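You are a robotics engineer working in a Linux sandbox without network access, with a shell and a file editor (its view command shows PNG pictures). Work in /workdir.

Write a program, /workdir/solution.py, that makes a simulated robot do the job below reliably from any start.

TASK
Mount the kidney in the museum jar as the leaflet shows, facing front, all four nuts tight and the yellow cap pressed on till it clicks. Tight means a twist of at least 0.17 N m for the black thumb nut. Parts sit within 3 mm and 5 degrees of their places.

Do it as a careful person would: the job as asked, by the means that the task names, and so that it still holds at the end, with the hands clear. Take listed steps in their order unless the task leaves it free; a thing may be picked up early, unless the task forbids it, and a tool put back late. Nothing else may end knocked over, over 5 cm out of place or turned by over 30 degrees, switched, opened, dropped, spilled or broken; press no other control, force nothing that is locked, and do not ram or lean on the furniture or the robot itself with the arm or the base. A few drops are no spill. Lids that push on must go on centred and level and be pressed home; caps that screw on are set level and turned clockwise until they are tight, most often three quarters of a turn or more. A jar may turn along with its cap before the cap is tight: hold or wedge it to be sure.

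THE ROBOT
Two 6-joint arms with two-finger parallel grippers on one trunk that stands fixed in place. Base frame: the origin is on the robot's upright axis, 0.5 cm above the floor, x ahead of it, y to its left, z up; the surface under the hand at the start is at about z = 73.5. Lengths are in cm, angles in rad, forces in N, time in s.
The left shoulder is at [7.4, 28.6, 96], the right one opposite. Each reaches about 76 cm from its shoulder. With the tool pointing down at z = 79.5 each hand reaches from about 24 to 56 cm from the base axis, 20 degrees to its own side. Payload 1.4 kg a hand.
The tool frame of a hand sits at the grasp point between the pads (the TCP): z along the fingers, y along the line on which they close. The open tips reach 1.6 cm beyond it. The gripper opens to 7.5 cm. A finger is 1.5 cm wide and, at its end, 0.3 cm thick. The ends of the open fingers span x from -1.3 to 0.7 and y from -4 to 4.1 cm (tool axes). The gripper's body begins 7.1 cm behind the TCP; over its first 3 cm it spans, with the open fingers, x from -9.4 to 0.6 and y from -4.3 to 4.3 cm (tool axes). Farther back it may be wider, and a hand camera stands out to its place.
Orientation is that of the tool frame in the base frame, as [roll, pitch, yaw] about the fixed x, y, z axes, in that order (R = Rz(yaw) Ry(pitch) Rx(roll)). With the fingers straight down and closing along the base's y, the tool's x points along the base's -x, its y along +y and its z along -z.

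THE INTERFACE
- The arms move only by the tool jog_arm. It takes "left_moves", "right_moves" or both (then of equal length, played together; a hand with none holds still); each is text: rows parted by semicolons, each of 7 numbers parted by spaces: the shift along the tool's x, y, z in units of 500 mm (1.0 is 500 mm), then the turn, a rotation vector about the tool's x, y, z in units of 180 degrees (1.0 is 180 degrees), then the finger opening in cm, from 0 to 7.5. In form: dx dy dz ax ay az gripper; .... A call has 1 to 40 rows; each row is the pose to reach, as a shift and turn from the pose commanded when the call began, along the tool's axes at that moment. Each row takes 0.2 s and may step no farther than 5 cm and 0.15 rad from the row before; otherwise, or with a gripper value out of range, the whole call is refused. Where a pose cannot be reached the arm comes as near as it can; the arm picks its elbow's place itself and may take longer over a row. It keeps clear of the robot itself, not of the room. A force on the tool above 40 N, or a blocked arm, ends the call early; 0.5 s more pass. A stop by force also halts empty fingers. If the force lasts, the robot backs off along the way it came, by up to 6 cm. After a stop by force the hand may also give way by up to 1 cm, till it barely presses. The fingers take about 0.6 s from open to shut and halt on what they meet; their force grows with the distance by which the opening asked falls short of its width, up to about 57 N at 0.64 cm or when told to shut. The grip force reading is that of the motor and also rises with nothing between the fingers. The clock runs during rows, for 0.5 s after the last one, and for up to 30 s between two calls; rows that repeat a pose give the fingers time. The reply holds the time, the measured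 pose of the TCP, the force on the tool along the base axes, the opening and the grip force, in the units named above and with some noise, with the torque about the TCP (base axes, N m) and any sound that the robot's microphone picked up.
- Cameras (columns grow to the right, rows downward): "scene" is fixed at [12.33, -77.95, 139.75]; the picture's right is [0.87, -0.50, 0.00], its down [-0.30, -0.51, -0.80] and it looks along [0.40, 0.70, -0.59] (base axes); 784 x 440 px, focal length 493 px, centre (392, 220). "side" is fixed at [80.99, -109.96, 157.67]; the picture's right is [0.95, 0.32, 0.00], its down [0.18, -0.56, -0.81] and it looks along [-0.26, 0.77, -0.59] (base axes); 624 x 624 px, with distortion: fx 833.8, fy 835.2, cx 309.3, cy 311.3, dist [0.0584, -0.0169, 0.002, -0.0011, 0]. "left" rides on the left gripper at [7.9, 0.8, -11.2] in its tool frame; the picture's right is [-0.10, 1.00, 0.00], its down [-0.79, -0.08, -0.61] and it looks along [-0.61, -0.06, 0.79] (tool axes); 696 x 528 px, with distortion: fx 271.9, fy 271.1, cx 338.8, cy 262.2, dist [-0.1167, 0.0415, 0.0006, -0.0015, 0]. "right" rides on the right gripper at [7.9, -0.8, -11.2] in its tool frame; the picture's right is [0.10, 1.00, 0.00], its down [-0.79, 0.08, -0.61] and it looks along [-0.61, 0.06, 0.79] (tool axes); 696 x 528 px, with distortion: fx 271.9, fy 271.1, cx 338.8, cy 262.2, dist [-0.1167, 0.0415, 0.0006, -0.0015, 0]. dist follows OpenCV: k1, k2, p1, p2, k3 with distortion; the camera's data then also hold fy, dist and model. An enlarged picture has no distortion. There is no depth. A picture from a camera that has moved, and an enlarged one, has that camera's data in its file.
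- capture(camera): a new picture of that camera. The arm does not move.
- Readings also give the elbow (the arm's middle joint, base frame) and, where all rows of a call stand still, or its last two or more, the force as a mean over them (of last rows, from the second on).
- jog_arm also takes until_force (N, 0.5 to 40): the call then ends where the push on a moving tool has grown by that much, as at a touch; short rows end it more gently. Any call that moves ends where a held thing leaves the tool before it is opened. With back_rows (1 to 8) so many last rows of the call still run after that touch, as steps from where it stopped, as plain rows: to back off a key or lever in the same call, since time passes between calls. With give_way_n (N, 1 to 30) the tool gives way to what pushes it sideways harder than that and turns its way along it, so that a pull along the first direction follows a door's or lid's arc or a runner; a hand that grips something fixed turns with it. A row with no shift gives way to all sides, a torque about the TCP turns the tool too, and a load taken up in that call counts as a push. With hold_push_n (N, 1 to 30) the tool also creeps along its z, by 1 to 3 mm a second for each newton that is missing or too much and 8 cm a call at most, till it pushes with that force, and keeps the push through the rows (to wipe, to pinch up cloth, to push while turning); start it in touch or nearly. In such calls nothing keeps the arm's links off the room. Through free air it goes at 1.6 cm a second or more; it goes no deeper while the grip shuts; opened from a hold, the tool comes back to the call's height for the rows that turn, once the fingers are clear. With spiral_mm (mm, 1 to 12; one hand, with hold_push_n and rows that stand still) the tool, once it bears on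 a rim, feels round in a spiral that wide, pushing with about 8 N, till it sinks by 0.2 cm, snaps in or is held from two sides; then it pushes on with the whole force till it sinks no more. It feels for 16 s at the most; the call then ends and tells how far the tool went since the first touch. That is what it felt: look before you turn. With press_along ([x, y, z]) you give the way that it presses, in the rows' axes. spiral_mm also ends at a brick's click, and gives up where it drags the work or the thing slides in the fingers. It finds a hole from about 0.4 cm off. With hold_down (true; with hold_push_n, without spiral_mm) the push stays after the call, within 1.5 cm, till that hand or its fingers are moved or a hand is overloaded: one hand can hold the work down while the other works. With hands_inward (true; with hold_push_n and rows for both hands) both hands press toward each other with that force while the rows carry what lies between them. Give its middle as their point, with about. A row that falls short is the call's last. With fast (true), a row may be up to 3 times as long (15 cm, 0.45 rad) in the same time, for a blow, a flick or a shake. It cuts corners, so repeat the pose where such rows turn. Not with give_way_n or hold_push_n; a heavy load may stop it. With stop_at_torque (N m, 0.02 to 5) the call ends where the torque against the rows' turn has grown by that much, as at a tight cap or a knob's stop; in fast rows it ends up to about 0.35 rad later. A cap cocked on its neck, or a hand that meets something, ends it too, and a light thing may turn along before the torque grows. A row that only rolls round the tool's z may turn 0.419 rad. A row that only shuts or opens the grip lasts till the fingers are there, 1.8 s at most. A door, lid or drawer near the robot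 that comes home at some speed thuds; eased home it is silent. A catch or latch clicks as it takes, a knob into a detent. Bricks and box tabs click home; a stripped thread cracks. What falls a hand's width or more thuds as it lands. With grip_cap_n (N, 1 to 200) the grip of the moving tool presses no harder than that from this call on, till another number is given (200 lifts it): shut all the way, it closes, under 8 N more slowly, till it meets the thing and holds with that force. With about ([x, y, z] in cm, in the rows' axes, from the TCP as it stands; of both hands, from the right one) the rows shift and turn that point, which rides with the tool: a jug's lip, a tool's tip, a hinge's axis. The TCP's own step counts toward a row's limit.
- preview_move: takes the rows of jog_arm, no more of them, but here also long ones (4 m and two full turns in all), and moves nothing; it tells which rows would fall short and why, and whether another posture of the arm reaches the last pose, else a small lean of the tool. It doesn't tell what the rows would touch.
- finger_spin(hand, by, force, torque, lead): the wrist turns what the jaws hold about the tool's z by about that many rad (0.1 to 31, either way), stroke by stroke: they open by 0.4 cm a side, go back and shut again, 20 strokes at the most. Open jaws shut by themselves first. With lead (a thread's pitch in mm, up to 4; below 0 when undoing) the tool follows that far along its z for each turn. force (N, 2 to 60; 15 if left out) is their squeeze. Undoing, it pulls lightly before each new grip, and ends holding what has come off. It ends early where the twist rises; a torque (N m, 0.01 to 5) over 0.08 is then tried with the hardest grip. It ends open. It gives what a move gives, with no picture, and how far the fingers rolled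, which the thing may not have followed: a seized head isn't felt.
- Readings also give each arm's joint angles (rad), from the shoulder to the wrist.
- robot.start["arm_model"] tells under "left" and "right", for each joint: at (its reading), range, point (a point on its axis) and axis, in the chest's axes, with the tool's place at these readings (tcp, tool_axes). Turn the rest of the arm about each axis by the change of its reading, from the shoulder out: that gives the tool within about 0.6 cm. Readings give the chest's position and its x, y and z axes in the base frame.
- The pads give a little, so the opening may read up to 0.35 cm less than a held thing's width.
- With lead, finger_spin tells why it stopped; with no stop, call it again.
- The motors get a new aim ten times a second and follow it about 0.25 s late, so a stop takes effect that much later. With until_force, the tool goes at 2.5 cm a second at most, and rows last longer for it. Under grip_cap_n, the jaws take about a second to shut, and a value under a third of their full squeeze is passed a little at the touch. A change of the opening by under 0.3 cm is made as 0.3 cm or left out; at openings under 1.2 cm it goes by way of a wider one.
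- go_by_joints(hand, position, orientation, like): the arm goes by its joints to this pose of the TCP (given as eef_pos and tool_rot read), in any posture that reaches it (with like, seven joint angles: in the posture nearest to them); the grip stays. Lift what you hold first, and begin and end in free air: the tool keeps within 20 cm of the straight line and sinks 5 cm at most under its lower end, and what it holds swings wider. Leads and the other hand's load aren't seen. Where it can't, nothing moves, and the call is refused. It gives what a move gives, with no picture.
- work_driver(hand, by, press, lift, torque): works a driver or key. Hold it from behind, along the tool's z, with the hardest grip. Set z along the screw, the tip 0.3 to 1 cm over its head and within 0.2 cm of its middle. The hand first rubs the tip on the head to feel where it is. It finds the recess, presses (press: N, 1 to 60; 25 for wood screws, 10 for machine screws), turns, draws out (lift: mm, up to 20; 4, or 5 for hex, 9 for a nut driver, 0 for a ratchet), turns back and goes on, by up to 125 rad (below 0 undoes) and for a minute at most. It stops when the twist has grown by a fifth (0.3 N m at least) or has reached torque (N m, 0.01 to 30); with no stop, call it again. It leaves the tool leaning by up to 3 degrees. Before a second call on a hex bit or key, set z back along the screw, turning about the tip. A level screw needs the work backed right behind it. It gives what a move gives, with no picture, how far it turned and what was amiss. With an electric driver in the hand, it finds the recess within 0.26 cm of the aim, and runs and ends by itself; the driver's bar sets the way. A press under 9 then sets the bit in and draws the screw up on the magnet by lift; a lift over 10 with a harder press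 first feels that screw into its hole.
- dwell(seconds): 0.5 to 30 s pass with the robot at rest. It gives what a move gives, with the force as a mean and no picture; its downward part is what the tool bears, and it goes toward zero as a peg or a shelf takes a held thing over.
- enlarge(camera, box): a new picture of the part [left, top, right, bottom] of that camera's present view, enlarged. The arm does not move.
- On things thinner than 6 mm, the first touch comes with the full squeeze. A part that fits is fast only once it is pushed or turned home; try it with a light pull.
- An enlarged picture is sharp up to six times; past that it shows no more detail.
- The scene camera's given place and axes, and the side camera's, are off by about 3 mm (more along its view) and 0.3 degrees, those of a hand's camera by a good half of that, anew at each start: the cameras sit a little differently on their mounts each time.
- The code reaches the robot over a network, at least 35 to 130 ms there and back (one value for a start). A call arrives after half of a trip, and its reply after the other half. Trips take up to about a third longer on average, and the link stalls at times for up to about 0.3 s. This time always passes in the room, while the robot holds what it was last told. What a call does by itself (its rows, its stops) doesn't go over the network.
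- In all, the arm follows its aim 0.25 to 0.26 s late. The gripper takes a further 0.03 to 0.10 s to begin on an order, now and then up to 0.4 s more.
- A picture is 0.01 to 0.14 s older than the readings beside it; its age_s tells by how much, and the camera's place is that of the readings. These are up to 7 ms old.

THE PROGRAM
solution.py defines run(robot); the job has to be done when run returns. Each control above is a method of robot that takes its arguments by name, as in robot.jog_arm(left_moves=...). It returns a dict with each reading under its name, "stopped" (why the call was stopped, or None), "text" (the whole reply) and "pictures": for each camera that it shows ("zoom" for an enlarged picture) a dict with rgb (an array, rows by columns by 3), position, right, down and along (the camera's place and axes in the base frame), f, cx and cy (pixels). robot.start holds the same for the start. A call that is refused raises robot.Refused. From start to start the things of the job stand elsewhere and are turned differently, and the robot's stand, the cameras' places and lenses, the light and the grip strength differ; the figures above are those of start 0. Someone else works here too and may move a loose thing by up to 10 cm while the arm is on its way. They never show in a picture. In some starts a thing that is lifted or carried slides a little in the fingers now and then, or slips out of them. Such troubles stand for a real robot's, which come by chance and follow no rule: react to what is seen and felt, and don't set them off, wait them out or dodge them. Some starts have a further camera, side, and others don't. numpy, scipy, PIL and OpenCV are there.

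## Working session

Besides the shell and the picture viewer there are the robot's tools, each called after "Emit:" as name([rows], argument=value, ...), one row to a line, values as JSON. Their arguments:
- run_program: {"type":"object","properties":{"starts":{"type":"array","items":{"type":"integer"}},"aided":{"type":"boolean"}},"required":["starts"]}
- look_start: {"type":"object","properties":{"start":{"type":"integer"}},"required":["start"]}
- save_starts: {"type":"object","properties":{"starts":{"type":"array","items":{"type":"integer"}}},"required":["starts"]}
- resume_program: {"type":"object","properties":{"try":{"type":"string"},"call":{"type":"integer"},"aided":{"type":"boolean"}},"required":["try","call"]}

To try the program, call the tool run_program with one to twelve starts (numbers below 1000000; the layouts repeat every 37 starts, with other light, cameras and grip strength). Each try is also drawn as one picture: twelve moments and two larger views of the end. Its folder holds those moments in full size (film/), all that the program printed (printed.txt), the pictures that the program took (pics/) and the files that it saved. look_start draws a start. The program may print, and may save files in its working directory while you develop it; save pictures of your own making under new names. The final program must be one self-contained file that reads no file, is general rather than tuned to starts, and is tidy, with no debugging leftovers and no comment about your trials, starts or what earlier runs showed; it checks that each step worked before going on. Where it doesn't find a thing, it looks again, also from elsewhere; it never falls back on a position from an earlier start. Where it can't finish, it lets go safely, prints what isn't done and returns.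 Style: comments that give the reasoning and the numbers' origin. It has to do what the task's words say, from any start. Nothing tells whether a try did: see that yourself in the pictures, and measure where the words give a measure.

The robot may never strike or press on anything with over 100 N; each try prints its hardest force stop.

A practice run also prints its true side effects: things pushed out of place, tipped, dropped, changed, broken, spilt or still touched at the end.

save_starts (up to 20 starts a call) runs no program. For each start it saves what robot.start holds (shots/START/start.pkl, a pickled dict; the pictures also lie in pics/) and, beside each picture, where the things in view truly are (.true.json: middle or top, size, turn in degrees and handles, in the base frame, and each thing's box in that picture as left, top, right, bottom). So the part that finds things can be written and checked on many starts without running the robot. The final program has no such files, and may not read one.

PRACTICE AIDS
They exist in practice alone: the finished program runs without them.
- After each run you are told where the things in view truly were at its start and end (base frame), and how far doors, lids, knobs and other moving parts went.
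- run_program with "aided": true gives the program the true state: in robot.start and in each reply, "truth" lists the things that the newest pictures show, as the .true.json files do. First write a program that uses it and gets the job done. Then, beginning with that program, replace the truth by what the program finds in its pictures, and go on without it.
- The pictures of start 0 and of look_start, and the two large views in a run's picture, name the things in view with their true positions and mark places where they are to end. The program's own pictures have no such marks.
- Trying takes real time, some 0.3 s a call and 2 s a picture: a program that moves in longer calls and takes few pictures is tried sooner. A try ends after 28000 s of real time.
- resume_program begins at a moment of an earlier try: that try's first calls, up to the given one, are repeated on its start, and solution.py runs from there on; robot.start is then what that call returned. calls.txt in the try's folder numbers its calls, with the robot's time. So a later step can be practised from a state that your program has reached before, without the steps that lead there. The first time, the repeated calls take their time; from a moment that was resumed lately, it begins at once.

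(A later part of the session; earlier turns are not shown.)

```bash
cd /workdir && cat p/3_vision.py
```

```text
# ---------------------------------------------------------------------------
# The belief: where the things are and how the arms' readings err, as one
# Gaussian that each picture sharpens (an iterated Kalman filter). The things
# thus double as calibration targets for the arms.
# ---------------------------------------------------------------------------

SEEN = 0.42        # an outline counts as found from this fit on: wrong places give up to 0.35, right ones 0.6 and more


def on_table(distance, angle):
    """The spread of a pose that can only slide and turn on a level top."""
    return [distance, distance, 0, 0, 0, angle]


class Frame:
    """An uncertain pose that rides on a parent frame."""

    def __init__(self, belief, T, parent, spread):
        self.belief, self.value, self.parent = belief, T, parent
        self.at_first = parent, T, spread
        self.slots = len(belief.covariance) + np.arange(len(spread))
        self.shape = None
        self.placed = True
        belief.covariance = block_diag(belief.covariance, np.diag(np.square(spread)))
        belief.frames.append(self)

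    def local(self):
        return self.value

    def move(self, step):
        self.value = nudge(self.value, step)

    def twists(self):
        """The nudge that each of its numbers gives it."""
        return np.eye(6)

    def chain(self):
        return [self] + (self.parent.chain() if self.parent else [])

    @property
    def known(self):
        return all(frame.placed for frame in self.chain())

    @property
    def pose(self):
        return self.parent.pose @ self.local() if self.parent else self.local()

    def loosen(self, spread):
        self.belief.covariance[self.slots, self.slots] += np.square(spread)

    def put(self, parent, T, spread):
        """Forget what was known: it is now about at T on that parent."""
        self.parent, self.value, self.placed = parent, T, True
        self.belief.covariance[self.slots] = self.belief.covariance[:, self.slots] = 0
        self.loosen(spread)


class Thing(Frame):
    def __init__(self, belief, name, shape):
        super().__init__(belief, np.eye(4), None, np.zeros(6))
        self.name, self.shape, self.placed = name, shape, False
        self.round = name in ("nut", "cap")
        self.tracked = True        # whether it is still looked for in pictures

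    def may_slide(self, distance):
        """Allow for its having slid and turned by about so much on what it stands on."""
        R = self.value[:3, :3]
        ways = block_diag(R.T, R.T) * on_table(distance, distance * (norm(R[:2, 2]) / 2 if self.round else 1 / 9))
        self.belief.covariance[np.ix_(self.slots, self.slots)] += ways @ ways.T


class Tool(Frame):
    """The true tool, given the joint readings. Each joint has an offset and some play, and gives under the
    arm's weight; the first one bears no weight, and trails its motor by the backlash of its gears instead.
    Over the last centimetre of the reach the readings run off further, by a centimetre or so."""

    # Sizes, from fits of the hand cameras' true poses to their readings (rad; rad; rad, then rad per N m; rad).
    OFFSET = np.array([0.005, 0.015, 0.015, 0.04, 0.03, 0.06])
    PLAY = np.array([0.8, 0.8, 0.8, 1.5, 2.0, 2.5]) * 1e-3
    GIVE = np.array([2, 0.8, 0.8, 7, 7, 0]) * 1e-3
    STRETCH = np.array([0.025, 0.025, 0.025, 0.01, 0.005, 0.005])

    def __init__(self, belief, shoulder):
        super().__init__(belief, np.r_[np.zeros(12), self.GIVE, np.zeros(6)], shoulder,
                         np.r_[self.OFFSET, self.PLAY, 0.6 * self.GIVE, self.STRETCH])
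        self.readings = np.zeros(6)
        self.slack = 0.0          # where the first joint lies in its backlash, from -1 to 1

    def shares(self, q):
        """How much offset, play, give and stretch count at a posture."""
        bend = q[..., 2:3] + np.arctan2(24.5, 6)
        return 1, 1, weight_torques(q) + [self.slack, 0, 0, 0, 0, 0], np.clip(1 - bend / 0.4, 0, 1)

    def error(self, q):
        return sum(part * share for part, share in zip(self.value.reshape(4, 6), self.shares(q)))

    def local(self):
        return forward(self.readings + self.error(self.readings))

    def move(self, step):
        self.value = self.value + step

    def twists(self):
        R = self.local()[:3, :3].T
        J = block_diag(R, R) @ jacobian(self.readings + self.error(self.readings))
        return np.hstack([J * share for share in self.shares(self.readings)])

    def read(self, q):
        """Take new readings. What was learnt of the play fades as the arm moves."""
        kept = np.exp(-np.abs(q - self.readings).max() / 0.1)
        self.slack = np.clip(self.slack - (q - self.readings)[0] / self.GIVE[0], -1, 1)
        self.readings = q
        self.value = self.value * np.repeat([1, kept, 1, 1], 6)
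        self.belief.covariance[self.slots[6:12]] *= kept
        self.belief.covariance[:, self.slots[6:12]] *= kept
        self.loosen(np.r_[np.zeros(6), self.PLAY * np.sqrt(1 - kept ** 2), np.zeros(12)])


class View:
    """An enlarged (hence undistorted) picture. It holds good until its camera moves."""

    def __init__(self, picture, camera):
        self.camera, self.rgb, self.f = camera, picture["rgb"], picture["f"]
        self.centre = np.array([picture["cx"], picture["cy"]]) - 0.5
        self.size = np.array(self.rgb.shape[1::-1])
        self.smooth = cv2.GaussianBlur(self.rgb.astype(np.float32), (0, 0), 0.9)

    def project(self, points):
        seen = apply(inv(self.camera.pose), points)
        return seen[..., :2] / np.maximum(seen[..., 2:], 1e-3) * self.f + self.centre

    def sample(self, pixels):
        u, v = np.moveaxis(pixels.clip(-9, 9999).astype(np.float32), -1, 0)
        return cv2.remap(self.smooth, u, v, cv2.INTER_LINEAR, borderMode=cv2.BORDER_REPLICATE)


class Outline:
    """Points along the edges of a thing that a view should show, and the edges found beside them."""

    SPACING = 5        # pixels between the points
    KEPT = 8           # edges kept for each point

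    def __init__(self, view, thing):
        self.view, self.thing = view, thing
        E, W, C = thing.shape.edges, thing.pose, view.camera.pose
        a, b, first, second = E[:, 0:3], E[:, 3:6], E[:, 6:9], E[:, 9:12]
        eye = (inv(W) @ C)[:3, 3]
        facing = [((eye - a) * n).sum(1) > 0 for n in (first, second)]
        rim = facing[0] != facing[1]
        shown = rim | (facing[0] & facing[1] & (E[:, 17] > 0))
        length = norm(view.project(apply(W, a)) - view.project(apply(W, b))).clip(0, 1500) * shown
        ends = np.cumsum(length)
        along = np.arange(self.SPACING / 2, ends[-1], self.SPACING)
        i = np.searchsorted(ends, along)
        points = b[i] + (a[i] - b[i]) * ((ends[i] - along) / length[i])[:, None]
        outward = unit(np.cross(b[i] - a[i], points - eye))
        outward = outward * np.sign((outward * (first + second)[i]).sum(1))[:, None] @ W[:3, :3].T
        world = apply(W, points)
        pixels = view.project(world)
        pixel_size = norm(world - C[:3, 3])[:, None] / view.f
        good = (pixels > 4).all(1) & (pixels < view.size - 5).all(1)
        good[good] = ~thing.belief.hidden(C[:3, 3], world[good])
        # An outline that runs right beside something nearer would be taken for that one's.
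        beside = world + (2.5 * outward + 10 * unit(C[:3, 3] - world)) * pixel_size
        check = good & rim[i]
        good[check] = ~thing.belief.hidden(C[:3, 3], beside[check])
        i = i[good]
        self.points, self.pixels, self.pixel_size = points[good], pixels[good], pixel_size[good, 0]
        self.normals = unit((outward[good] @ C[:3, :3])[:, :2])
        self.tint, self.level = E[i, 12:15] * rim[i, None], E[i, 15]
        self.weight = E[i, 16] * np.where(rim[i], 1, E[i, 17])
        self.stride = np.clip(length[i] / 20, 0.7, 2.5)

    def search(self, reach):
        """Find the strongest edges within `reach` pixels across the outline, averaging along it."""
        across = np.arange(-reach - 2, reach + 3)
        line = self.pixels[:, None] + self.normals[:, None] * across[:, None]
        tangent = (self.normals[:, ::-1] * [1, -1] * self.stride[:, None])[:, None]
        profile = sum(self.view.sample(line + k * tangent) for k in range(-2, 3)) / 5
        change = (profile[:, :-2] - profile[:, 2:]) / 2
        slope = np.where(self.tint.any(1)[:, None], np.einsum("nsc,nc->ns", change, self.tint), norm(change) / 1.73)
        before, here, after = slope[:, :-2], slope[:, 1:-1], slope[:, 2:]
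        peaks = np.where((here > before) & (here >= after) & (here > 0), here, 0)
        places = across[2:-2] + (0.5 * (before - after) / np.minimum(before - 2 * here + after, -1e-6)).clip(-0.5, 0.5)
        best = np.argsort(-peaks, axis=1)[:, :self.KEPT]
        peaks = np.take_along_axis(peaks, best, 1) ** 2
        self.places = np.take_along_axis(places, best, 1)
        self.clarity = peaks / (peaks + self.level[:, None] ** 2 + 0.02 * peaks[:, :1])

    def slopes(self):
        """How far each point moves across the outline (pixels) with each number of the belief."""
        C = self.view.camera.pose
        world = apply(self.thing.pose, self.points)
        seen = apply(inv(C), world)
        depth = seen[:, 2:]
        pull = np.c_[self.normals, -(self.normals * seen[:, :2] / depth).sum(1)] * self.view.f / depth @ C[:3, :3].T
        return self.thing.belief.slopes(self.thing, self.view.camera, world, pull)

    def matches(self):
        """For each point, how much better an edge lies under it now than a little to its sides (up to 1)."""
        now = ((self.view.project(apply(self.thing.pose, self.points)) - self.pixels) * self.normals).sum(1)
        blur = np.hypot(1.0, 0.02 / self.pixel_size)[:, None]
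        chance = np.mean([nearest_edge(self.places, self.clarity, now + k, blur)[1] for k in (-7, -5, 5, 7)])
        return (nearest_edge(self.places, self.clarity, now, blur)[1] - chance) / max(0.8 - chance, 0.3)


def nearest_edge(places, clarity, now, blur):
    """The way to the edge that each point most likely belongs to, and the trust in it."""
    likely = clarity * np.exp(-0.5 * ((places - now[:, None]) / blur) ** 2)
    return (likely * places).sum(1) / (likely.sum(1) + 1e-12) - now, likely.max(1) / (likely.max(1) + 0.25)


class Belief:
    def __init__(self):
        self.frames = []
        self.covariance = np.zeros((0, 0))
        self.random = np.random.default_rng(0)
        self.evidence = 0.0        # how much the outlines explained of the last pictures

    def save(self):
        return self.covariance.copy(), [(f.value, f.parent, f.placed) for f in self.frames]

    def restore(self, saved):
        self.covariance = saved[0].copy()
        for frame, state in zip(self.frames, saved[1]):
            frame.value, frame.parent, frame.placed = state

    def move(self, step):
        for frame in self.frames:
            frame.move(step[frame.slots])

    def hidden(self, eye, points):
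        """Which points have a solid between them and the eye."""
        if len(points) > 4000:
            return np.concatenate([self.hidden(eye, part) for part in np.array_split(points, len(points) // 2000)])
        out = np.zeros(len(points), bool)
        for frame in self.frames:
            if frame.known and frame.shape and len(points):
                planes = (np.vstack(frame.shape.solids) @ inv(frame.pose)).astype(np.float32)
                starts = np.cumsum([0] + [len(s) for s in frame.shape.solids[:-1]])
                rate = planes[:, :3] @ (points - eye).astype(np.float32).T + np.float32(1e-9)
                # Solids count 0.1 mm smaller, so that they don't hide their own edges.
                cut = -(planes[:, :3] @ eye + planes[:, 3] + 0.01).astype(np.float32)[:, None] / rate
                enters = np.maximum.reduceat(np.where(rate < 0, cut, 0), starts).clip(0, None)
                leaves = np.minimum.reduceat(np.where(rate > 0, cut, 1), starts).clip(None, 1)
                out |= ((0 < enters) & (enters < leaves)).any(0)
        return out

    def slopes(self, mover, watcher, points, directions):
        """How far points on one frame move along directions, as seen from another, with each number."""
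        J = np.zeros((len(points), len(self.covariance)))
        for frame in set(mover.chain()) ^ set(watcher.chain()):
            W = frame.pose
            local = np.c_[directions @ W[:3, :3], np.cross(points - W[:3, 3], directions) @ W[:3, :3]]
            J[:, frame.slots] = local @ frame.twists() * (1 if frame in mover.chain() else -1)
        return J

    def measure(self, slopes, misses, spread):
        """Take in measurements, each good to `spread`, that exceed what was believed by `misses`."""
        PJ = self.covariance @ slopes.T
        gain = PJ @ inv(slopes @ PJ + np.eye(len(slopes)) * spread ** 2)
        self.move(gain @ misses)
        self.covariance = self.covariance - gain @ PJ.T

    def sight(self, thing, camera, place, spread):
        """Take in that a thing's upright axis passes within `spread` cm of the line of sight to a place."""
        point = np.r_[thing.pose[:2, 3], place[2]]
        across = np.linalg.svd([place - camera.pose[:3, 3]])[2][1:]
        self.measure(self.slopes(thing, camera, np.array([point, point]), across), across @ (place - point), spread)

    def doubt(self, mover, watcher, points=((0, 0, 0),)):
        """The widest standard deviation of points on one frame, as seen from another."""
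        widest = 0
        for point in apply(mover.pose, points):
            J = self.slopes(mover, watcher, np.tile(point, (3, 1)), np.eye(3))
            widest = max(widest, np.linalg.eigvalsh(J @ self.covariance @ J.T)[-1])
        return np.sqrt(widest)

    def _hunt(self, A, places, clarity, weight, gone, width, reach):
        """Cross-entropy search, along the ways in which the belief is least sure, for the step that
        lays most points on edges. Steps count in standard deviations; A turns them into pixels."""
        pick = self.random.choice(len(weight), 300, p=weight / weight.sum())
        _, sizes, ways = np.linalg.svd(A[pick], full_matrices=False)
        ways = ways[:max(1, min(10, (sizes > 0.4 * np.sqrt(len(pick))).sum()))]
        pixels = np.arange(-reach - 1, reach + 2)
        moves = (A[pick] @ ways.T).astype(np.float32)
        blurs = np.geomspace(max(reach / 9, 1.5), 1.3, 9)
        tables = [np.pad((clarity[pick, :, None] * np.exp(-0.5 * ((places[pick, :, None] - pixels[1:-1]) / blur) ** 2))
                         .max(1), ((0, 0), (1, 1))).astype(np.float32).ravel() for blur in blurs]
        rows = np.arange(len(pick)) * len(pixels)
        found = []
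        for start in width * np.array([0.3, 0.7, 1.0, 1.4])[:2 + 2 * (reach > 20)]:
            middle, root = np.zeros(len(ways)), np.eye(len(ways)) * start
            for table in tables:
                steps = middle + self.random.standard_normal((800, len(ways))) @ root.T
                at = (steps.astype(np.float32) @ moves.T + (reach + 1.5)).clip(0, len(pixels) - 1).astype(np.int32)
                score = table[rows + at].sum(1) - 0.4 * ((steps + ways @ gone) ** 2).sum(1)
                best = steps[np.argsort(-score)[:40]]
                middle = best[:12].mean(0)
                root = np.linalg.cholesky(np.atleast_2d(np.cov(best.T)) + 0.12 * root @ root.T)
            found.append((score.max(), middle @ ways))
        return max(found, key=lambda f: f[0])[1]

    def _fit(self, pairs, widths, moved):
        """Lay outlines, given as (view, thing), on their pictures, searching so many standard deviations
        wide in turn. `moved` is how far the mean has come already from where the covariance was centred.
        Returns that anew, and for each outline its fit (0 by chance, 1 at best) and its weight."""
        n = len(moved)
        root = np.linalg.cholesky(self.covariance + 1e-12 * np.eye(n))
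        gone, information = np.linalg.solve(root, moved), np.eye(n)
        for width in widths:
            outlines = [o for o in (Outline(*pair) for pair in pairs) if len(o.points) >= 12]
            if not outlines:
                break
            A = np.vstack([o.slopes() for o in outlines]) @ root
            doubt = np.percentile(norm(A), 95) * width
            reach = int(np.clip(2.5 * doubt, 10, 120))
            for o in outlines:
                o.search(reach)
            places, clarity, pixel_size = (np.concatenate([getattr(o, name) for o in outlines])
                                           for name in ("places", "clarity", "pixel_size"))
            # Errors along an outline hang together: count it as 40 free points at most, each good
            # to 0.6 pixels and to 0.15 mm of the shape.
            weight = np.concatenate([o.weight * min(1, 40 / o.weight.sum()) for o in outlines])
            worth = weight / (0.6 ** 2 + (0.015 / pixel_size) ** 2)
            step = self._hunt(A, places, clarity, weight, gone, width, reach) if doubt > 1.5 else np.zeros(n)
            for blur in np.geomspace(2.2, 0.9, 8):
                way, trust = nearest_edge(places, clarity, A @ step, np.hypot(blur, 0.012 / pixel_size)[:, None])
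                weighted = A.T * (worth * trust)
                information = weighted @ A + np.eye(n)
                step = step + np.linalg.solve(information, weighted @ way - step - gone)
            self.move(root @ step)
            gone += step
        self.covariance = root @ np.linalg.solve(information, root.T)
        return root @ gone, {(o.view, o.thing): (np.average(o.matches(), weights=o.weight), o.weight.sum())
                             for o in outlines}

    def _fit_in_turn(self, views, things):
        """Fit things to one picture after the other, searching wider while an outline fits badly,
        then all outlines that did fit together."""
        prior, moved, fits = self.covariance.copy(), np.zeros(len(self.covariance)), {}
        for view in views:
            before, tries = self.save(), []
            for width in 1, 2, 4:
                self.restore(before)
                step, found = self._fit([(view, thing) for thing in things], (width, 0.3, 0), np.zeros_like(moved))
                tries.append((sum(fit * np.sqrt(weight) for fit, weight in found.values()) / width ** 0.15,
                              step, found, self.save()))
                if all(fit > 0.65 for fit, _ in found.values()):
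                    break
            _, step, found, after = max(tries, key=lambda t: t[0])
            fits.update(found)
            good = any(fit > SEEN for fit, _ in found.values())
            self.restore(after if good else before)
            moved += step * good
        self.covariance = prior
        fits.update(self._fit([pair for pair in fits if fits[pair][0] > SEEN], (0, 0), moved)[1])
        return fits

    def observe(self, views, things):
        """Take in pictures of some things. The first picture can mislead, as of a sheet seen edge on, so
        where they disagree each gets its turn at being first. Returns the fit for each camera and thing."""
        before, tries = self.save(), []
        for first in range(max(len(views), 1)):
            self.restore(before)
            fits = self._fit_in_turn(views[first:] + views[:first], things)
            tries.append((sum(fit * np.sqrt(weight) for fit, weight in fits.values()), fits, self.save()))
            if all(fit > 0.6 for fit, _ in fits.values()):
                break
        self.evidence, fits, after = max(tries, key=lambda t: t[0])
        self.restore(after)
        return {(view.camera, thing): fit for (view, thing), (fit, _) in fits.items()}


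# ---------------------------------------------------------------------------
# First guesses, by colour, on a picture laid flat on the table.
# ---------------------------------------------------------------------------

MAP_STEP = 1 / 3
MAP_X, MAP_Y = np.arange(15, 98, MAP_STEP), np.arange(-70, 66, MAP_STEP)     # a little more than the arms reach
YAWS = np.arange(-180, 0, 5) * DEG           # those at which a thing's front is toward the robot

# For each kind: colour, the height at which that shows, half sizes of the patch and of its hole.
PATCHES = {"jar": ("dark", 1.2, (9, 6.5), (5.5, 3.2)), "holder": ("wood", 1.0, (7, 6), (0, 0)),
           "gasket": ("red", 1.8, (8.2, 5.3), (5.2, 2.8)), "lid": (None, 0.7, (8.2, 5.3), (0, 0)),
           "nut": ("dark", 1.0, (1.2, 1.2), (0, 0)), "cap": ("yellow", 1.0, (1.3, 1.3), (0, 0))}


def flatten(view, table, height):
    """A view laid on the level at that height over the table, and which cells of the map it shows."""
    points = grid(MAP_X, MAP_Y, [table.pose[2, 3] + height])
    pixels = view.project(points)
    shown = (pixels > 0).all(1) & (pixels < view.size).all(1)
    shown[shown] = ~table.belief.hidden(view.camera.pose[:3, 3], points[shown])
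    shown = shown.reshape(len(MAP_X), len(MAP_Y))
    flat = view.sample(pixels.reshape(len(MAP_X), len(MAP_Y), 2)) + 8
    if shown.any():
        flat /= np.median(flat[shown], axis=0)       # most of it is grey: this takes out the colour cast
    return flat, shown


def stencil(size, yaw):
    """The x and y, in a thing's own axes, of the cells round it."""
    radius = int((np.hypot(*size) + 2) / MAP_STEP)
    cells = np.arange(-radius, radius + 1) * MAP_STEP
    return apply(turn("z", -yaw), grid(cells, cells, [0]))[:, :2].T.reshape(2, len(cells), -1)


def colour_scores(flat, shown, colour, size, hole):
    """For each yaw and each cell, how much more of a colour a patch there has than its surroundings."""
    flat = np.where(shown[..., None], flat, 1)
    light = flat.mean(2)
    red, green, blue = np.moveaxis(flat, 2, 0) / light
    small = size[0] < 2
    light = light * 80 / cv2.medianBlur((light * 80).clip(1, 255).astype(np.uint8), 25 if small else 121)

    def ramp(value, zero, one):
        return np.clip((value - zero) / (one - zero), 0, 1)

    evidence = shown * {"dark": ramp(light, 0.9, 0.55) * ramp(abs(red - blue), 0.45, 0.25),
                        "red": ramp(red - green, 0.3, 0.5),
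                        "yellow": ramp(green - blue, 0.2, 0.45) * ramp(red - green, 0.55, 0.4),
                        "wood": ramp(red - blue, 0.1, 0.22) * ramp(red - green, 0.45, 0.3)}[colour]
    for yaw in YAWS[:1] if small else YAWS:
        x, y = np.abs(stencil(size, yaw))
        outside = np.hypot(x, y) - size[0] if small else np.maximum(x - size[0], y - size[1])
        patch = (outside < 0) & ~((x < hole[0]) & (y < hole[1]))
        around = (outside > 0.7) & (outside < 2)
        yield cv2.filter2D(evidence.astype(np.float32), -1, patch / patch.sum() - 1.5 * around / around.sum())


def edge_scores(flat, shown, size):
    """For each yaw and each cell, how well edges run along all four sides of a clear rectangle there."""
    light = cv2.GaussianBlur(np.log(flat[..., 0]), (0, 0), 0.8)      # greenish glass shows best in red
    slope = (cv2.Sobel(light, -1, 0, 1) + 1j * cv2.Sobel(light, -1, 1, 0)) / 8
    # Squaring makes an edge count alike from either side; 1 % a cell is a clear edge.
    edges = slope ** 2 / (abs(slope) ** 2 + 0.01 ** 2) * cv2.erode(shown.astype(np.uint8), np.ones((5, 5)))
    for yaw in YAWS:
        x, y = stencil(size, yaw)
        facing = (edges * np.exp(-2j * yaw)).real.astype(np.float32)
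        sides = [(1, (abs(x - end) < 0.35) & (abs(y) < size[1])) for end in both(size[0])]
        sides += [(-1, (abs(y - end) < 0.35) & (abs(x) < size[0])) for end in both(size[1])]
        yield np.prod([cv2.filter2D(sign * facing, -1, side / side.sum()).clip(0.01, 1) for sign, side in sides], 0) ** 0.25


def likeness(view, kind, table):
    colour, height, size, hole = PATCHES[kind]
    flat, shown = flatten(view, table, height)
    scores = colour_scores(flat, shown, colour, size, hole) if colour else edge_scores(flat, shown, size)
    return np.array(list(scores)).clip(0, None), shown


def guesses(views, kind, table, centre):
    """Likely places of that kind of thing, best first, each as (camera, place, yaw, that camera's own score).
    A thing on the table shows alike in every view, unlike its picture on the leaflet; and the kit lies round a centre."""
    maps = [likeness(view, kind, table) for view in views]
    accord = sum(np.array([cv2.dilate(s, np.ones((4, 4))) for s in scores]) * shown for scores, shown in maps)
    accord /= sum(shown for _, shown in maps) + 0.5
    accord *= np.exp(-(norm(grid(MAP_X, MAP_Y) - centre) / 50) ** 4).reshape(accord.shape[1:])
    found = []
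    for view, (scores, _) in zip(views, maps):
        merit = accord * np.sqrt(scores)
        best = merit.max(0)
        for i, j in np.argwhere((best == cv2.dilate(best, np.ones((9, 9)))) & (best > 0.01)):
            place = np.array([MAP_X[i], MAP_Y[j], table.pose[2, 3] + PATCHES[kind][1]])
            found.append((best[i, j], view.camera, place, YAWS[merit[:, i, j].argmax()], scores[:, i, j].max()))
    return [f[1:] for f in sorted(found, key=lambda f: -f[0])]
```

```bash
cd /workdir && cat p/6_hands.py; cat p/9_dev.py; cat t6.py; cat /tmp/h.py
```

```text
# ---------------------------------------------------------------------------
# Handling: taking a thing, bringing it over its seat, and lowering it.
# ---------------------------------------------------------------------------

@dataclass
class Fitting:
    """How a part goes onto the jar. Heights count from its seat."""
    things: list           # any of these will do
    grips: np.ndarray      # tool poses on the part
    width: float           # of the part between the fingers
    force: float
    seats: np.ndarray      # the part's poses on the jar, all equally good
    keys: np.ndarray       # points of the part that have to meet their places
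    entry: float           # the height at which it can first catch on something
    free: float            # the height at which it is let go
    rest: float = 0.0      # the height at which it then lies
    spots: tuple = ()      # where it can be pushed down if it sticks


ANY_TURN = turn("z", np.arange(0, 360, 12) * DEG)


def round_grips(height, short=0.0, step=4):
    """Grips on an upright round thing from every side, with the pads so far short of its axis."""
    heading, lean = grid(np.arange(-180, 180, 1.5 * step) * DEG, np.arange(20, 61, step) * DEG).T
    return turn("z", heading) @ shift(-short, 0, height) @ leaning(0, lean)


def merit_of(grips, ease):
    """Ease is worth having up to 3; beyond that, the more upright and the nearer the middle the better."""
    return np.where(ease > 0.1, ease.clip(None, 3) - np.arccos(-grips[:, 2, 2]) - 0.15 * norm(grips[:, :2, 3]), -np.inf)


class Handler(Bench):
    EASY = 0.7         # the ease that leaves room for the corrections of a fine move
    SPARE = 1.8        # how much wider than a thing the fingers open
    RISE = 3.5         # the height from which they come down on it; the holder's slots are 2.6 deep

    def __init__(self, robot):
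        super().__init__(robot)
        self.landings = []     # where the held part came from and where it goes, each as (parent, pose)

    def comfort(self, arm, poses, opening=None, ignoring=(), spare=0.0):
        """For each pose its ease, cut down where the arm has little clearance beyond `spare`."""
        q, ease = arm.solve(poses)
        reached = ease > 0
        if reached.any():
            room = self.room(arm, q[reached], opening, (*ignoring, self.table, self.other(arm)), load=False)
            ease[reached] = np.minimum(ease[reached], 4 * (room - spare))
        return ease

    def from_above(self, arm, thing, poses, ease):
        """The ease of poses at a thing, cut down where the arm has less than 4 cm of room to come down to them."""
        ease, fair = np.minimum(ease, arm.solve(shift(z=self.RISE) @ poses)[1]), ease > 0
        if fair.any():
            above = arm.solve(shift(z=[[self.RISE], [2 * self.RISE]]) @ poses[fair])[0]
            room = self.room(arm, above, 4.0, [thing, self.table, self.other(arm)], load=False).min(0)
            ease[fair] = np.minimum(ease[fair], 1.6 * np.sqrt(room.clip(0.5, None) - 0.5))
        return ease

    def ease_at_jar(self, arm, fitting, jar, holder):
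        """For each grip, its ease in fitting the part with the jar and the holder at these poses.
        One of the two may be an array of poses."""
        heights = np.array([fitting.free, fitting.entry + 1.5])
        tools = shift(z=heights)[:, None, None] @ fitting.seats[:, None] @ fitting.grips
        ease = arm.solve(jar[..., None, None, None, :, :] @ tools)[1].min(-3)
        if fitting.things == [self.plate]:      # the camera hangs low under the hand, and the other sheet still stands there
            on_mount = (inv(holder @ self.mount.value) @ jar)[..., None, None, :, :] @ tools[0]
            clear = box_distance(apply(on_mount, CAMERA_BALLS[:, :3]), self.mount.shape.boxes) - CAMERA_BALLS[:, 3]
            ease = np.minimum(ease, clear.min(-1) - 0.3)
        return ease.max(-2)

    def ease_of_taking(self, arm, thing, fitting):
        poses = thing.pose @ fitting.grips
        return self.from_above(arm, thing, poses, self.comfort(arm, poses, fitting.width + self.SPARE, [thing], 0.1))

    def best_grip(self, fitting):
        """The ease, arm, thing and grip that serve best both to take the part and to fit it."""
        options = []
        for arm in self.arms:
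            at_jar = self.ease_at_jar(arm, fitting, self.jar.pose, self.holder.pose)
            for thing in fitting.things:
                ease = np.minimum(at_jar, self.ease_of_taking(arm, thing, fitting))
                merit = merit_of(fitting.grips, ease)
                options.append((merit.max(), ease[merit.argmax()], arm, thing, fitting.grips[merit.argmax()]))
        return max(options, key=lambda option: option[0])[1:]

    def pinch(self, arm, thing, width, force, more=0.35):
        """Shut the fingers on a thing. Their pads give, so the opening reads a little under its width."""
        arm.fingers(0, force)
        if not max(width - 0.45, 0.08) < arm.width < width + more:
            raise Trouble(f"the fingers shut to {arm.width:.2f} cm on the {thing.name}")

    def fetch(self, fitting):
        """Take up a part so that it can be fitted. Returns the arm that holds it."""
        ease, arm, thing, grip = self.best_grip(fitting)
        log('grip', arm.side, ease, short(grip))
        if ease <= 0.1:
            raise Trouble(f"neither hand can bring the {thing.name} to the jar")
        self.take_up(arm, thing, grip, fitting)
        return arm

    def take_up(self, arm, thing, grip, fitting, heights=(RISE, 0.4)):
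        """Come down on a part from above, looking from these heights, shut the fingers on it and lift it."""
        arm.fingers(fitting.width + self.SPARE)
        self.travel(arm, shift(z=self.RISE) @ thing.pose @ grip, [thing.pose @ grip])
        for height in heights:
            arm.settle(shift(z=height) @ thing.pose @ grip, within=0.12)
            self.confirm(self.group(thing)[:1], [arm.camera])
        arm.settle(thing.pose @ grip)
        T = inv(arm.pose) @ thing.pose
        self.pinch(arm, thing, fitting.width, fitting.force)
        log('shut', arm.width)
        self.landings = [(thing.parent, thing.value)]
        thing.put(arm.tool, T, self.slip(thing))
        arm.held = thing
        arm.glide(shift(z=self.RISE) @ arm.pose, 1.0)

    def set_down(self, arm):
        """Put a held part back where it came from, and let go. The fingers open only a little at first, lest it roll."""
        if arm.held:
            parent, T = self.landings[0]
            tool = parent.pose @ T @ inv(arm.held.value)
            self.travel(arm, shift(z=self.RISE) @ tool)
            arm.settle(shift(z=self.RISE) @ tool, within=0.12)
            arm.glide(tool, 0.7)
            arm.held.put(parent, T, self.slip(arm.held))
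            arm.held = None
        for _ in range(2):
            arm.fingers(min(arm.width + 0.6, 7.5))
        self.withdraw(arm)

    def on_top(self, places):
        """Whether places lie where the kit is spread round the jar: well inside the table's edges, and short of the leaflet."""
        x, y = (places - self.jar.pose[:2, 3]).T
        return (-15 < x) & (x < 18) & (-33 < y) & (y < 25)

    def turning_place(self, arm, thing, leans, opening):
        """The free place, the heading and the leans at which a hand can tilt farthest."""
        places = grid(np.arange(34, 53, 3), np.arange(-40, 41, 5), np.arange(-180, 180, 20) * DEG)
        places = places[self.on_top(places[:, :2])]
        x, y, heading = places.T[..., None]
        poses = self.table.pose @ shift(x, y, MIDDLE) @ leaning(heading, leans)
        fair = np.array([self.from_above(arm, thing, T, self.comfort(arm, T, opening, [thing], 0.5)) > self.EASY for T in poses])
        best = (fair.sum(1) - norm(places[:, :2] - thing.pose[:2, 3]) / 30).argmax()
        return places[best, :2], places[best, 2], leans[fair[best]]

    def tip_up(self, thing, fitting):
        """Take up a round part that has fallen over, and set it down nearer to upright. Between its body
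        meeting the table and its camera doing so, a hand tilts by just about a quarter turn."""
        axis, leans, options = thing.pose[:3, 2], np.arange(-34, 51, 6) * DEG, []
        headings = np.arange(24) * 15 * DEG if axis[2] < -0.7 else np.arctan2(axis[1], axis[0]) + np.array([0, np.pi])
        heading, lean = grid(headings, leans).T
        grips = inv(thing.pose) @ shift(*apply(thing.pose, [(0, 0, MIDDLE)])[0, :2], self.table.pose[2, 3] + 1.0) @ leaning(heading, lean)
        for arm in self.arms:
            ease = self.ease_of_taking(arm, thing, replace(fitting, grips=grips))
            place, yaw, last_leans = self.turning_place(arm, thing, leans, fitting.width + self.SPARE)
            for i in np.flatnonzero(ease > 0.3):
                for T in leaning(yaw, last_leans) @ inv(grips[i]):
                    tilt = np.arctan2(norm(T[:2, 2]), T[2, 2])
                    quarters = round(tilt / (np.pi / 2))
                    askew = abs(tilt - quarters * np.pi / 2)
                    if askew < (17 if quarters else 28) * DEG:      # it then falls onto that side
                        options.append((quarters + askew - 0.05 * min(ease[i], 3), arm, grips[i], place, T))
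        if not options:
            raise Trouble(f"neither hand can set the {thing.name} upright")
        cost, arm, grip, place, T = min(options, key=lambda option: option[0])
        log('tip', thing.name, cost, arm.side, short(thing.pose @ grip), short(T))
        self.take_up(arm, thing, grip, fitting, [self.RISE])
        self.landings = [(self.table, lying(thing, place, T))]
        self.set_down(arm)
        thing.placed = False
        self.survey([thing])

    def slip(self, thing):
        """How far a thing may shift and turn in the fingers unnoticed. A sheet stays flat between them."""
        if thing in (self.plate, self.mount):
            return np.array([0.2, 0.06, 0.2, 0.012, 0.04, 0.01])
        return np.array([0.2, 0.2, 0.2, 0.04, 0.04, 0 if thing.round else 0.04])

    def offset(self, thing, seat):
        """How far a thing is shifted and turned from its seat on the jar."""
        return gap(self.jar.pose @ seat, thing.pose)

    def over(self, arm, seat, height):
        """The tool pose that holds the thing at a height over its seat."""
        return self.jar.pose @ shift(z=height) @ seat @ inv(arm.held.value)

    def inspect(self, arm, thing, seat, fitting):
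        """Look at a part and at the top of the jar round its seat."""
        around = np.vstack([apply(self.jar.pose @ seat @ shift(*d), fitting.keys)
                            for d in grid(both(1.5), both(1.5), fitting.entry + np.array([-2.5, 0.5]))])
        self.confirm([thing, self.jar], self.eyes(arm), np.vstack([around, apply(thing.pose, thing.shape.points)]))
        log('inspect', self.offset(thing, seat) * [1, 1, 1, 57, 57, 57], 'doubt %.3f' % self.belief.doubt(thing, self.jar, fitting.keys))

    def align(self, arm, seat, fitting, height, within):
        """By sight, bring the key points of the held part to a height straight over their places."""
        thing, keys = arm.held, fitting.keys
        for _ in range(4):
            arm.settle(self.over(arm, seat, height), apply(thing.value, keys), within)
            thing.loosen(self.slip(thing) / 4)
            self.inspect(arm, thing, seat, fitting)
            miss = apply(inv(self.jar.pose @ seat) @ thing.pose, keys) - keys
            if norm(miss[:, :2]).max() < 2 * within and abs(miss[:, 2] - height).max() < 0.25:
                return

    def lower(self, arm, seat, fitting):
        """Lower the held part by steps, and tell whether it came all the way. The arm is soft, so a part
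        that catches merely stays behind; it is then rubbed lightly toward its place till it sinks."""
        thing, height = arm.held, fitting.entry
        while height > fitting.free - 0.2:
            height = max(height - (0.35 if height > fitting.entry - 1.3 else 1.2), fitting.free - 0.2)
            arm.kick(self.over(arm, seat, height))
            log('lower %.2f' % height, self.offset(thing, seat) * [1, 1, 1, 57, 57, 57])
            for rubs in range(6):
                x, y, z = self.offset(thing, seat)[:3]
                if z < max(height, fitting.free) + 0.3:
                    break
                if rubs == 5:      # when nearly down, it is the fingertips that have met the jar: the part drops the rest
                    return z < min(fitting.free + 1, fitting.entry - 1.3)
                arm.kick(self.over(arm, seat @ shift(-0.6 * x, -0.6 * y), z), [0, 0, -0.7 - 0.15 * rubs])
                log('  rub', self.offset(thing, seat) * [1, 1, 1, 57, 57, 57])
        return True

    def place(self, arm, fitting):
        """Put the held part on its seat and let go. The arm trembles by about a millimetre as it
        moves, which is as much as the parts allow: one that catches is lifted and tried again."""
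        thing = arm.held
        ease = np.min([self.comfort(arm, self.over(arm, fitting.seats, fitting.entry + 1.5)),
                       self.comfort(arm, self.over(arm, fitting.seats, fitting.free), spare=-0.6)], 0)
        seat = fitting.seats[ease.argmax()]
        self.landings[1:] = [(self.jar, shift(z=fitting.rest) @ seat)]
        later = [self.over(arm, seat, height) for height in (fitting.entry, fitting.free)]
        self.travel(arm, self.over(arm, seat, fitting.entry + 1.5), later)
        mouth = apply(self.jar.pose @ shift(z=fitting.entry) @ seat, fitting.keys)
        self.watch(self.other(arm), np.vstack([mouth + d for d in grid(both(0.8), both(0.8), [0.3])]),
                   mouth.mean(0) - arm.camera.pose[:3, 3], later, (15 if thing.round else 30) * DEG)
        self.align(arm, seat, fitting, fitting.entry + 1.0, 0.15)
        for _ in range(8):
            self.align(arm, seat, fitting, fitting.entry + 0.3, 0.08)
            arm.settle(self.over(arm, seat, fitting.entry + 0.3), apply(thing.value, fitting.keys), 0.07)
            if self.lower(arm, seat, fitting):
                break
            arm.glide(self.over(arm, seat, fitting.entry + 0.4))
            thing.loosen(self.slip(thing))
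        else:
            raise Trouble(f"the {thing.name} won't go down")
        arm.fingers(fitting.width + 0.65)
        thing.put(*self.landings[1], [0.05, 0.05, 0.3, 0.02, 0.02, 0 if thing.round else 0.01])
        arm.held = None
        self.withdraw(arm)
        self.inspect(arm, thing, seat, fitting)

    def point_at(self, thing, spot, grips, opening, force):
        """Bring a hand just over a spot on a thing, in one of some poses round it, such that it can press
        down there with a force. Returns the arm, and the pose at which it touches."""
        def at_spot():
            return shift(*apply(thing.pose, [spot])[0])

        poses, options = at_spot() @ grips, []
        for arm in self.arms:
            q = arm.solve(poses)[0]
            told = q + [arm.wind_up(posture, [0, 0, -force]) for posture in q]
            ease = np.min([self.comfort(arm, shift(z=1.5) @ poses, opening, spare=0.5), arm.solve(arm.pose_at(told))[1],
                           self.comfort(arm, poses, opening, self.things)], 0)
            merit = merit_of(grips, self.from_above(arm, thing, poses, ease))
            options.append((merit.max(), arm, grips[merit.argmax()]))
        merit, arm, grip = max(options, key=lambda option: option[0])
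        if merit == -np.inf:
            raise Trouble(f"neither hand can press on the {thing.name}")
        arm.fingers(opening, 20)
        self.travel(arm, shift(z=1.5) @ at_spot() @ grip)
        for cameras in self.eyes(arm), [arm.camera]:
            self.confirm([thing], cameras)
            arm.settle(shift(z=0.4) @ at_spot() @ grip, [inv(grip)[:3, 3]])
        return arm, at_spot() @ grip

    def press(self, thing, fitting, spot, most):
        """Press down on a spot of a part, harder and harder till it snaps home or the force is at
        its most, then see where it sits. Tells whether it snapped."""
        arm, tool = self.point_at(thing, spot, round_grips(PAD_HEIGHT - 0.15), 0, most)
        self.heard, force, snapped = "", 0, False
        for height in 0.3, 0.2, 0.12, 0.05:      # a knock could make it latch before it is all the way down
            arm.kick(shift(z=height) @ tool)
        while force < most and not snapped and norm((tool - arm.pose)[:2, 3]) < 0.8:
            force += 2
            arm.kick(tool, [0, 0, -force])
            snapped = bool(re.search("snap|click", self.heard))
            log('press', force, (arm.pose - tool)[:3, 3], arm.force)
        self.withdraw(arm)
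        thing.loosen(self.slip(thing))
        self.inspect(arm, thing, fitting.seats[0], fitting)
        return snapped

    def withdraw(self, arm):
        """Lift a hand out from among the things: straight up if it can, else drawing back as well."""
        back = unit((arm.shoulder.pose - arm.pose)[:2, 3])
        poses = np.array([shift(*back * b, up) @ arm.pose for up in (self.RISE, 2) for b in (0, 0.7, -0.7, 2, -2)])
        arm.back_off(poses[arm.solve(poses)[1].clip(None, 0.1).argmax()])




# ===== development harness (not part of the final program) =====
import resource, time, pickle, sys, traceback, json
np.set_printoptions(precision=2, suppress=True, linewidth=200)
DEV = dict(calls=0, pics=0, t0=time.time(), n=0, bench=None, truth={}, clock=0, save=True)
LOGF = open('log.txt', 'a')


def log(*a):
    print('[%d %.0fs]' % (DEV['calls'], time.time() - DEV['t0']), *a, file=LOGF, flush=True)


def short(T):
    e = Rotation.from_matrix(T[:3, :3]).as_euler('xyz') / DEG
    return '(%.2f %.2f %.2f | %.1f %.1f %.1f)' % (*T[:3, 3], *e)


class Spy:
    def __init__(s, robot, start=None):
        s.r = robot; s.start = start or robot.start; s.Refused = getattr(robot, 'Refused', None)

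    def __getattr__(s, name):
        f = getattr(s.r, name)

        def g(**kw):
            DEV['calls'] += 1
            r = f(**kw)
            DEV['clock'] = r.get('clock', DEV['clock'])
            if 'left_width' in r: DEV['last'] = r
            if name in ('enlarge', 'capture'): DEV['pics'] += 1
            if r.get('truth'): DEV['truth'] = r['truth']
            extra = [l for l in r['text'].split('\n') if l and not l.startswith(('clock', 'left_', 'right_', 'chest', 'left joints allow', 'right joints allow'))]
            if r['stopped'] or (extra and name not in ('enlarge', 'capture')): log('  <', name, r['stopped'], extra)
            return r
        return g


_observe = Belief.observe


def observe(self, views, things):
    before = {t: t.value for t in things}; t0 = time.time()
    if isinstance(things[0], Tool):
        fits = _observe(self, views, things); log('fingers', list(fits.values()), views[0].camera.value[:3, 3]); return fits
    if DEV['save']:
        pickle.dump((state(DEV['bench']), [pack(v) for v in views], [self.frames.index(t) for t in things]), open('s%03d.pkl' % (DEV['n'] + 1), 'wb'))
    fits = _observe(self, views, things)
    t1 = time.time() - t0; DEV['n'] += 1; per = []
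    for v in views:
        im = v.rgb[:, :, ::-1].copy(); s = []
        for t in things:
            o = Outline(v, t)
            if len(o.points) >= 12:
                o.search(10); m = o.matches(); s.append('%.2f' % (m @ o.weight / o.weight.sum()))
                for p, k in zip(o.pixels, m): cv2.circle(im, tuple(int(x * 8) for x in p), 7, (0, 255, 0) if k > .4 else (255, 0, 255), -1, cv2.LINE_AA, 3)
            else: s.append('-')
        per.append(v.camera.name[0] + ':' + '/'.join(s))
        if DEV['save']: cv2.imwrite('o%03d_%s.jpg' % (DEV['n'], v.camera.name[0]), im, [cv2.IMWRITE_JPEG_QUALITY, 88])
    log('o%03d' % DEV['n'], '%.1fs' % t1, ' '.join(per), '; '.join('%s %s d%.2f' % (t.name[:6], short(t.value), norm(gap(before[t], t.value)[:3])) for t in things))
    return fits


Belief.observe = observe
_trouble = Trouble.__init__


def trouble_init(s, *a):
    Exception.__init__(s, *a); log('TROUBLE', *a)


Trouble.__init__ = trouble_init


def pack(v):
    return dict(cam=v.camera.name, f=v.f, cx=v.centre[0] + .5, cy=v.centre[1] + .5, jpg=cv2.imencode('.jpg', v.rgb[:, :, ::-1], [cv2.IMWRITE_JPEG_QUALITY, 96, cv2.IMWRITE_JPEG_SAMPLING_FACTOR, cv2.IMWRITE_JPEG_SAMPLING_FACTOR_444])[1])


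_bench = Bench.__init__


def bench_init(s, robot):
    _bench(s, robot if isinstance(robot, Spy) else Spy(robot)); DEV['bench'] = s; DEV['last'] = robot.start


Bench.__init__ = bench_init
_guesses = guesses


def guesses(views, kind, table, centre):
    DEV['g'] = DEV.get('g', 0) + 1; t0 = time.time()
    if DEV['save']: pickle.dump((state(DEV['bench']), [pack(v) for v in views], kind), open('g%02d_%s.pkl' % (DEV['g'], kind), 'wb'))
    r = _guesses(views, kind, table, centre)
    log('guess %.1fs' % (time.time() - t0), kind, ' '.join('%s(%.0f %.0f %.2f)' % (c.name[0], *p[:2], s) for c, p, y, s in r[:7]))
    return r


def checkpoint(b, name):
    pickle.dump(state(b), open('cp_%s.pkl' % name, 'wb')); log('CHECKPOINT', name)


def state(b):
    F = b.belief.frames; ix = lambda f: None if f is None else F.index(f)
    st = dict(tracked=[t.tracked for t in b.things], calls=DEV['calls'], n=DEV['n'], cov=b.belief.covariance, frames=[(f.value, ix(f.parent), f.placed) for f in F],
              arms=[(a.told, a.trim, a.opening, ix(a.held), a.tool.slack) for a in b.arms],
              start={k: ({c: {**p, 'rgb': np.zeros(p['rgb'].shape[:2] + (0,))} for c, p in v.items()} if k == 'pictures' else v) for k, v in b.robot.start.items()},
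              last={k: v for k, v in DEV['last'].items() if k != 'pictures'},
              homes={ix(t): T for t, T in getattr(b, 'homes', {}).items()})
    return st


def revive(robot, st):
    if isinstance(st, str): st = pickle.load(open(st, 'rb'))
    b = [c for c in (globals().get("Job"), globals().get("Handler"), Bench) if c][0](Spy(robot, st['start'])); F = b.belief.frames
    b.on_reply(st['last']); DEV['last'] = st['last']
    b.belief.covariance = st['cov']
    for f, (v, p, k) in zip(F, st['frames']): f.value, f.parent, f.placed = v, None if p is None else F[p], k
    for a, (told, trim, o, h, q) in zip(b.arms, st['arms']): a.told, a.trim, a.opening, a.held, a.tool.slack = told, trim, o, None if h is None else F[h], q if np.ndim(q) == 0 else 0
    b.homes = {F[i]: T for i, T in st['homes'].items()}
    DEV['calls'], DEV['n'] = st['calls'], st['n']
    for t, k in zip(b.things, st.get('tracked', [])): t.tracked = k
    return b



_attempt = Job.attempt


def attempt(s, step):
    DEV['step'] = DEV.get('step', -1) + 1
    log('===== STEP', DEV['step'], list(s.steps())[DEV['step']][0], 'clock', DEV['clock'], 'MB', resource.getrusage(resource.RUSAGE_SELF).ru_maxrss // 1024)
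    if DEV['step'] > 1: checkpoint(s, '%02d' % DEV['step'])
    return _attempt(s, step)


Job.attempt = attempt


def part(robot, first, last, cp=None):
    b = revive(robot, cp) if cp else Job(robot); DEV['step'] = first - 1
    for name, step in list(b.steps())[first:last + 1]:
        if not b.attempt(step): print('FAILED', name); break
    else: checkpoint(b, '%02d' % (last + 1))
    return b

import warnings; warnings.simplefilter('ignore')
def run(robot):
    b=part(robot,12,13,'/workdir/runs/047_start93/cp_12.pkl')
    print(b.snapped, short(b.cap.value)); robot.capture(camera='scene')
import sys,glob,warnings,os; warnings.simplefilter('ignore')
os.chdir('/tmp')
exec(''.join(open(f).read() for f in sorted(glob.glob('/workdir/p/[1-9]*.py'))))
```

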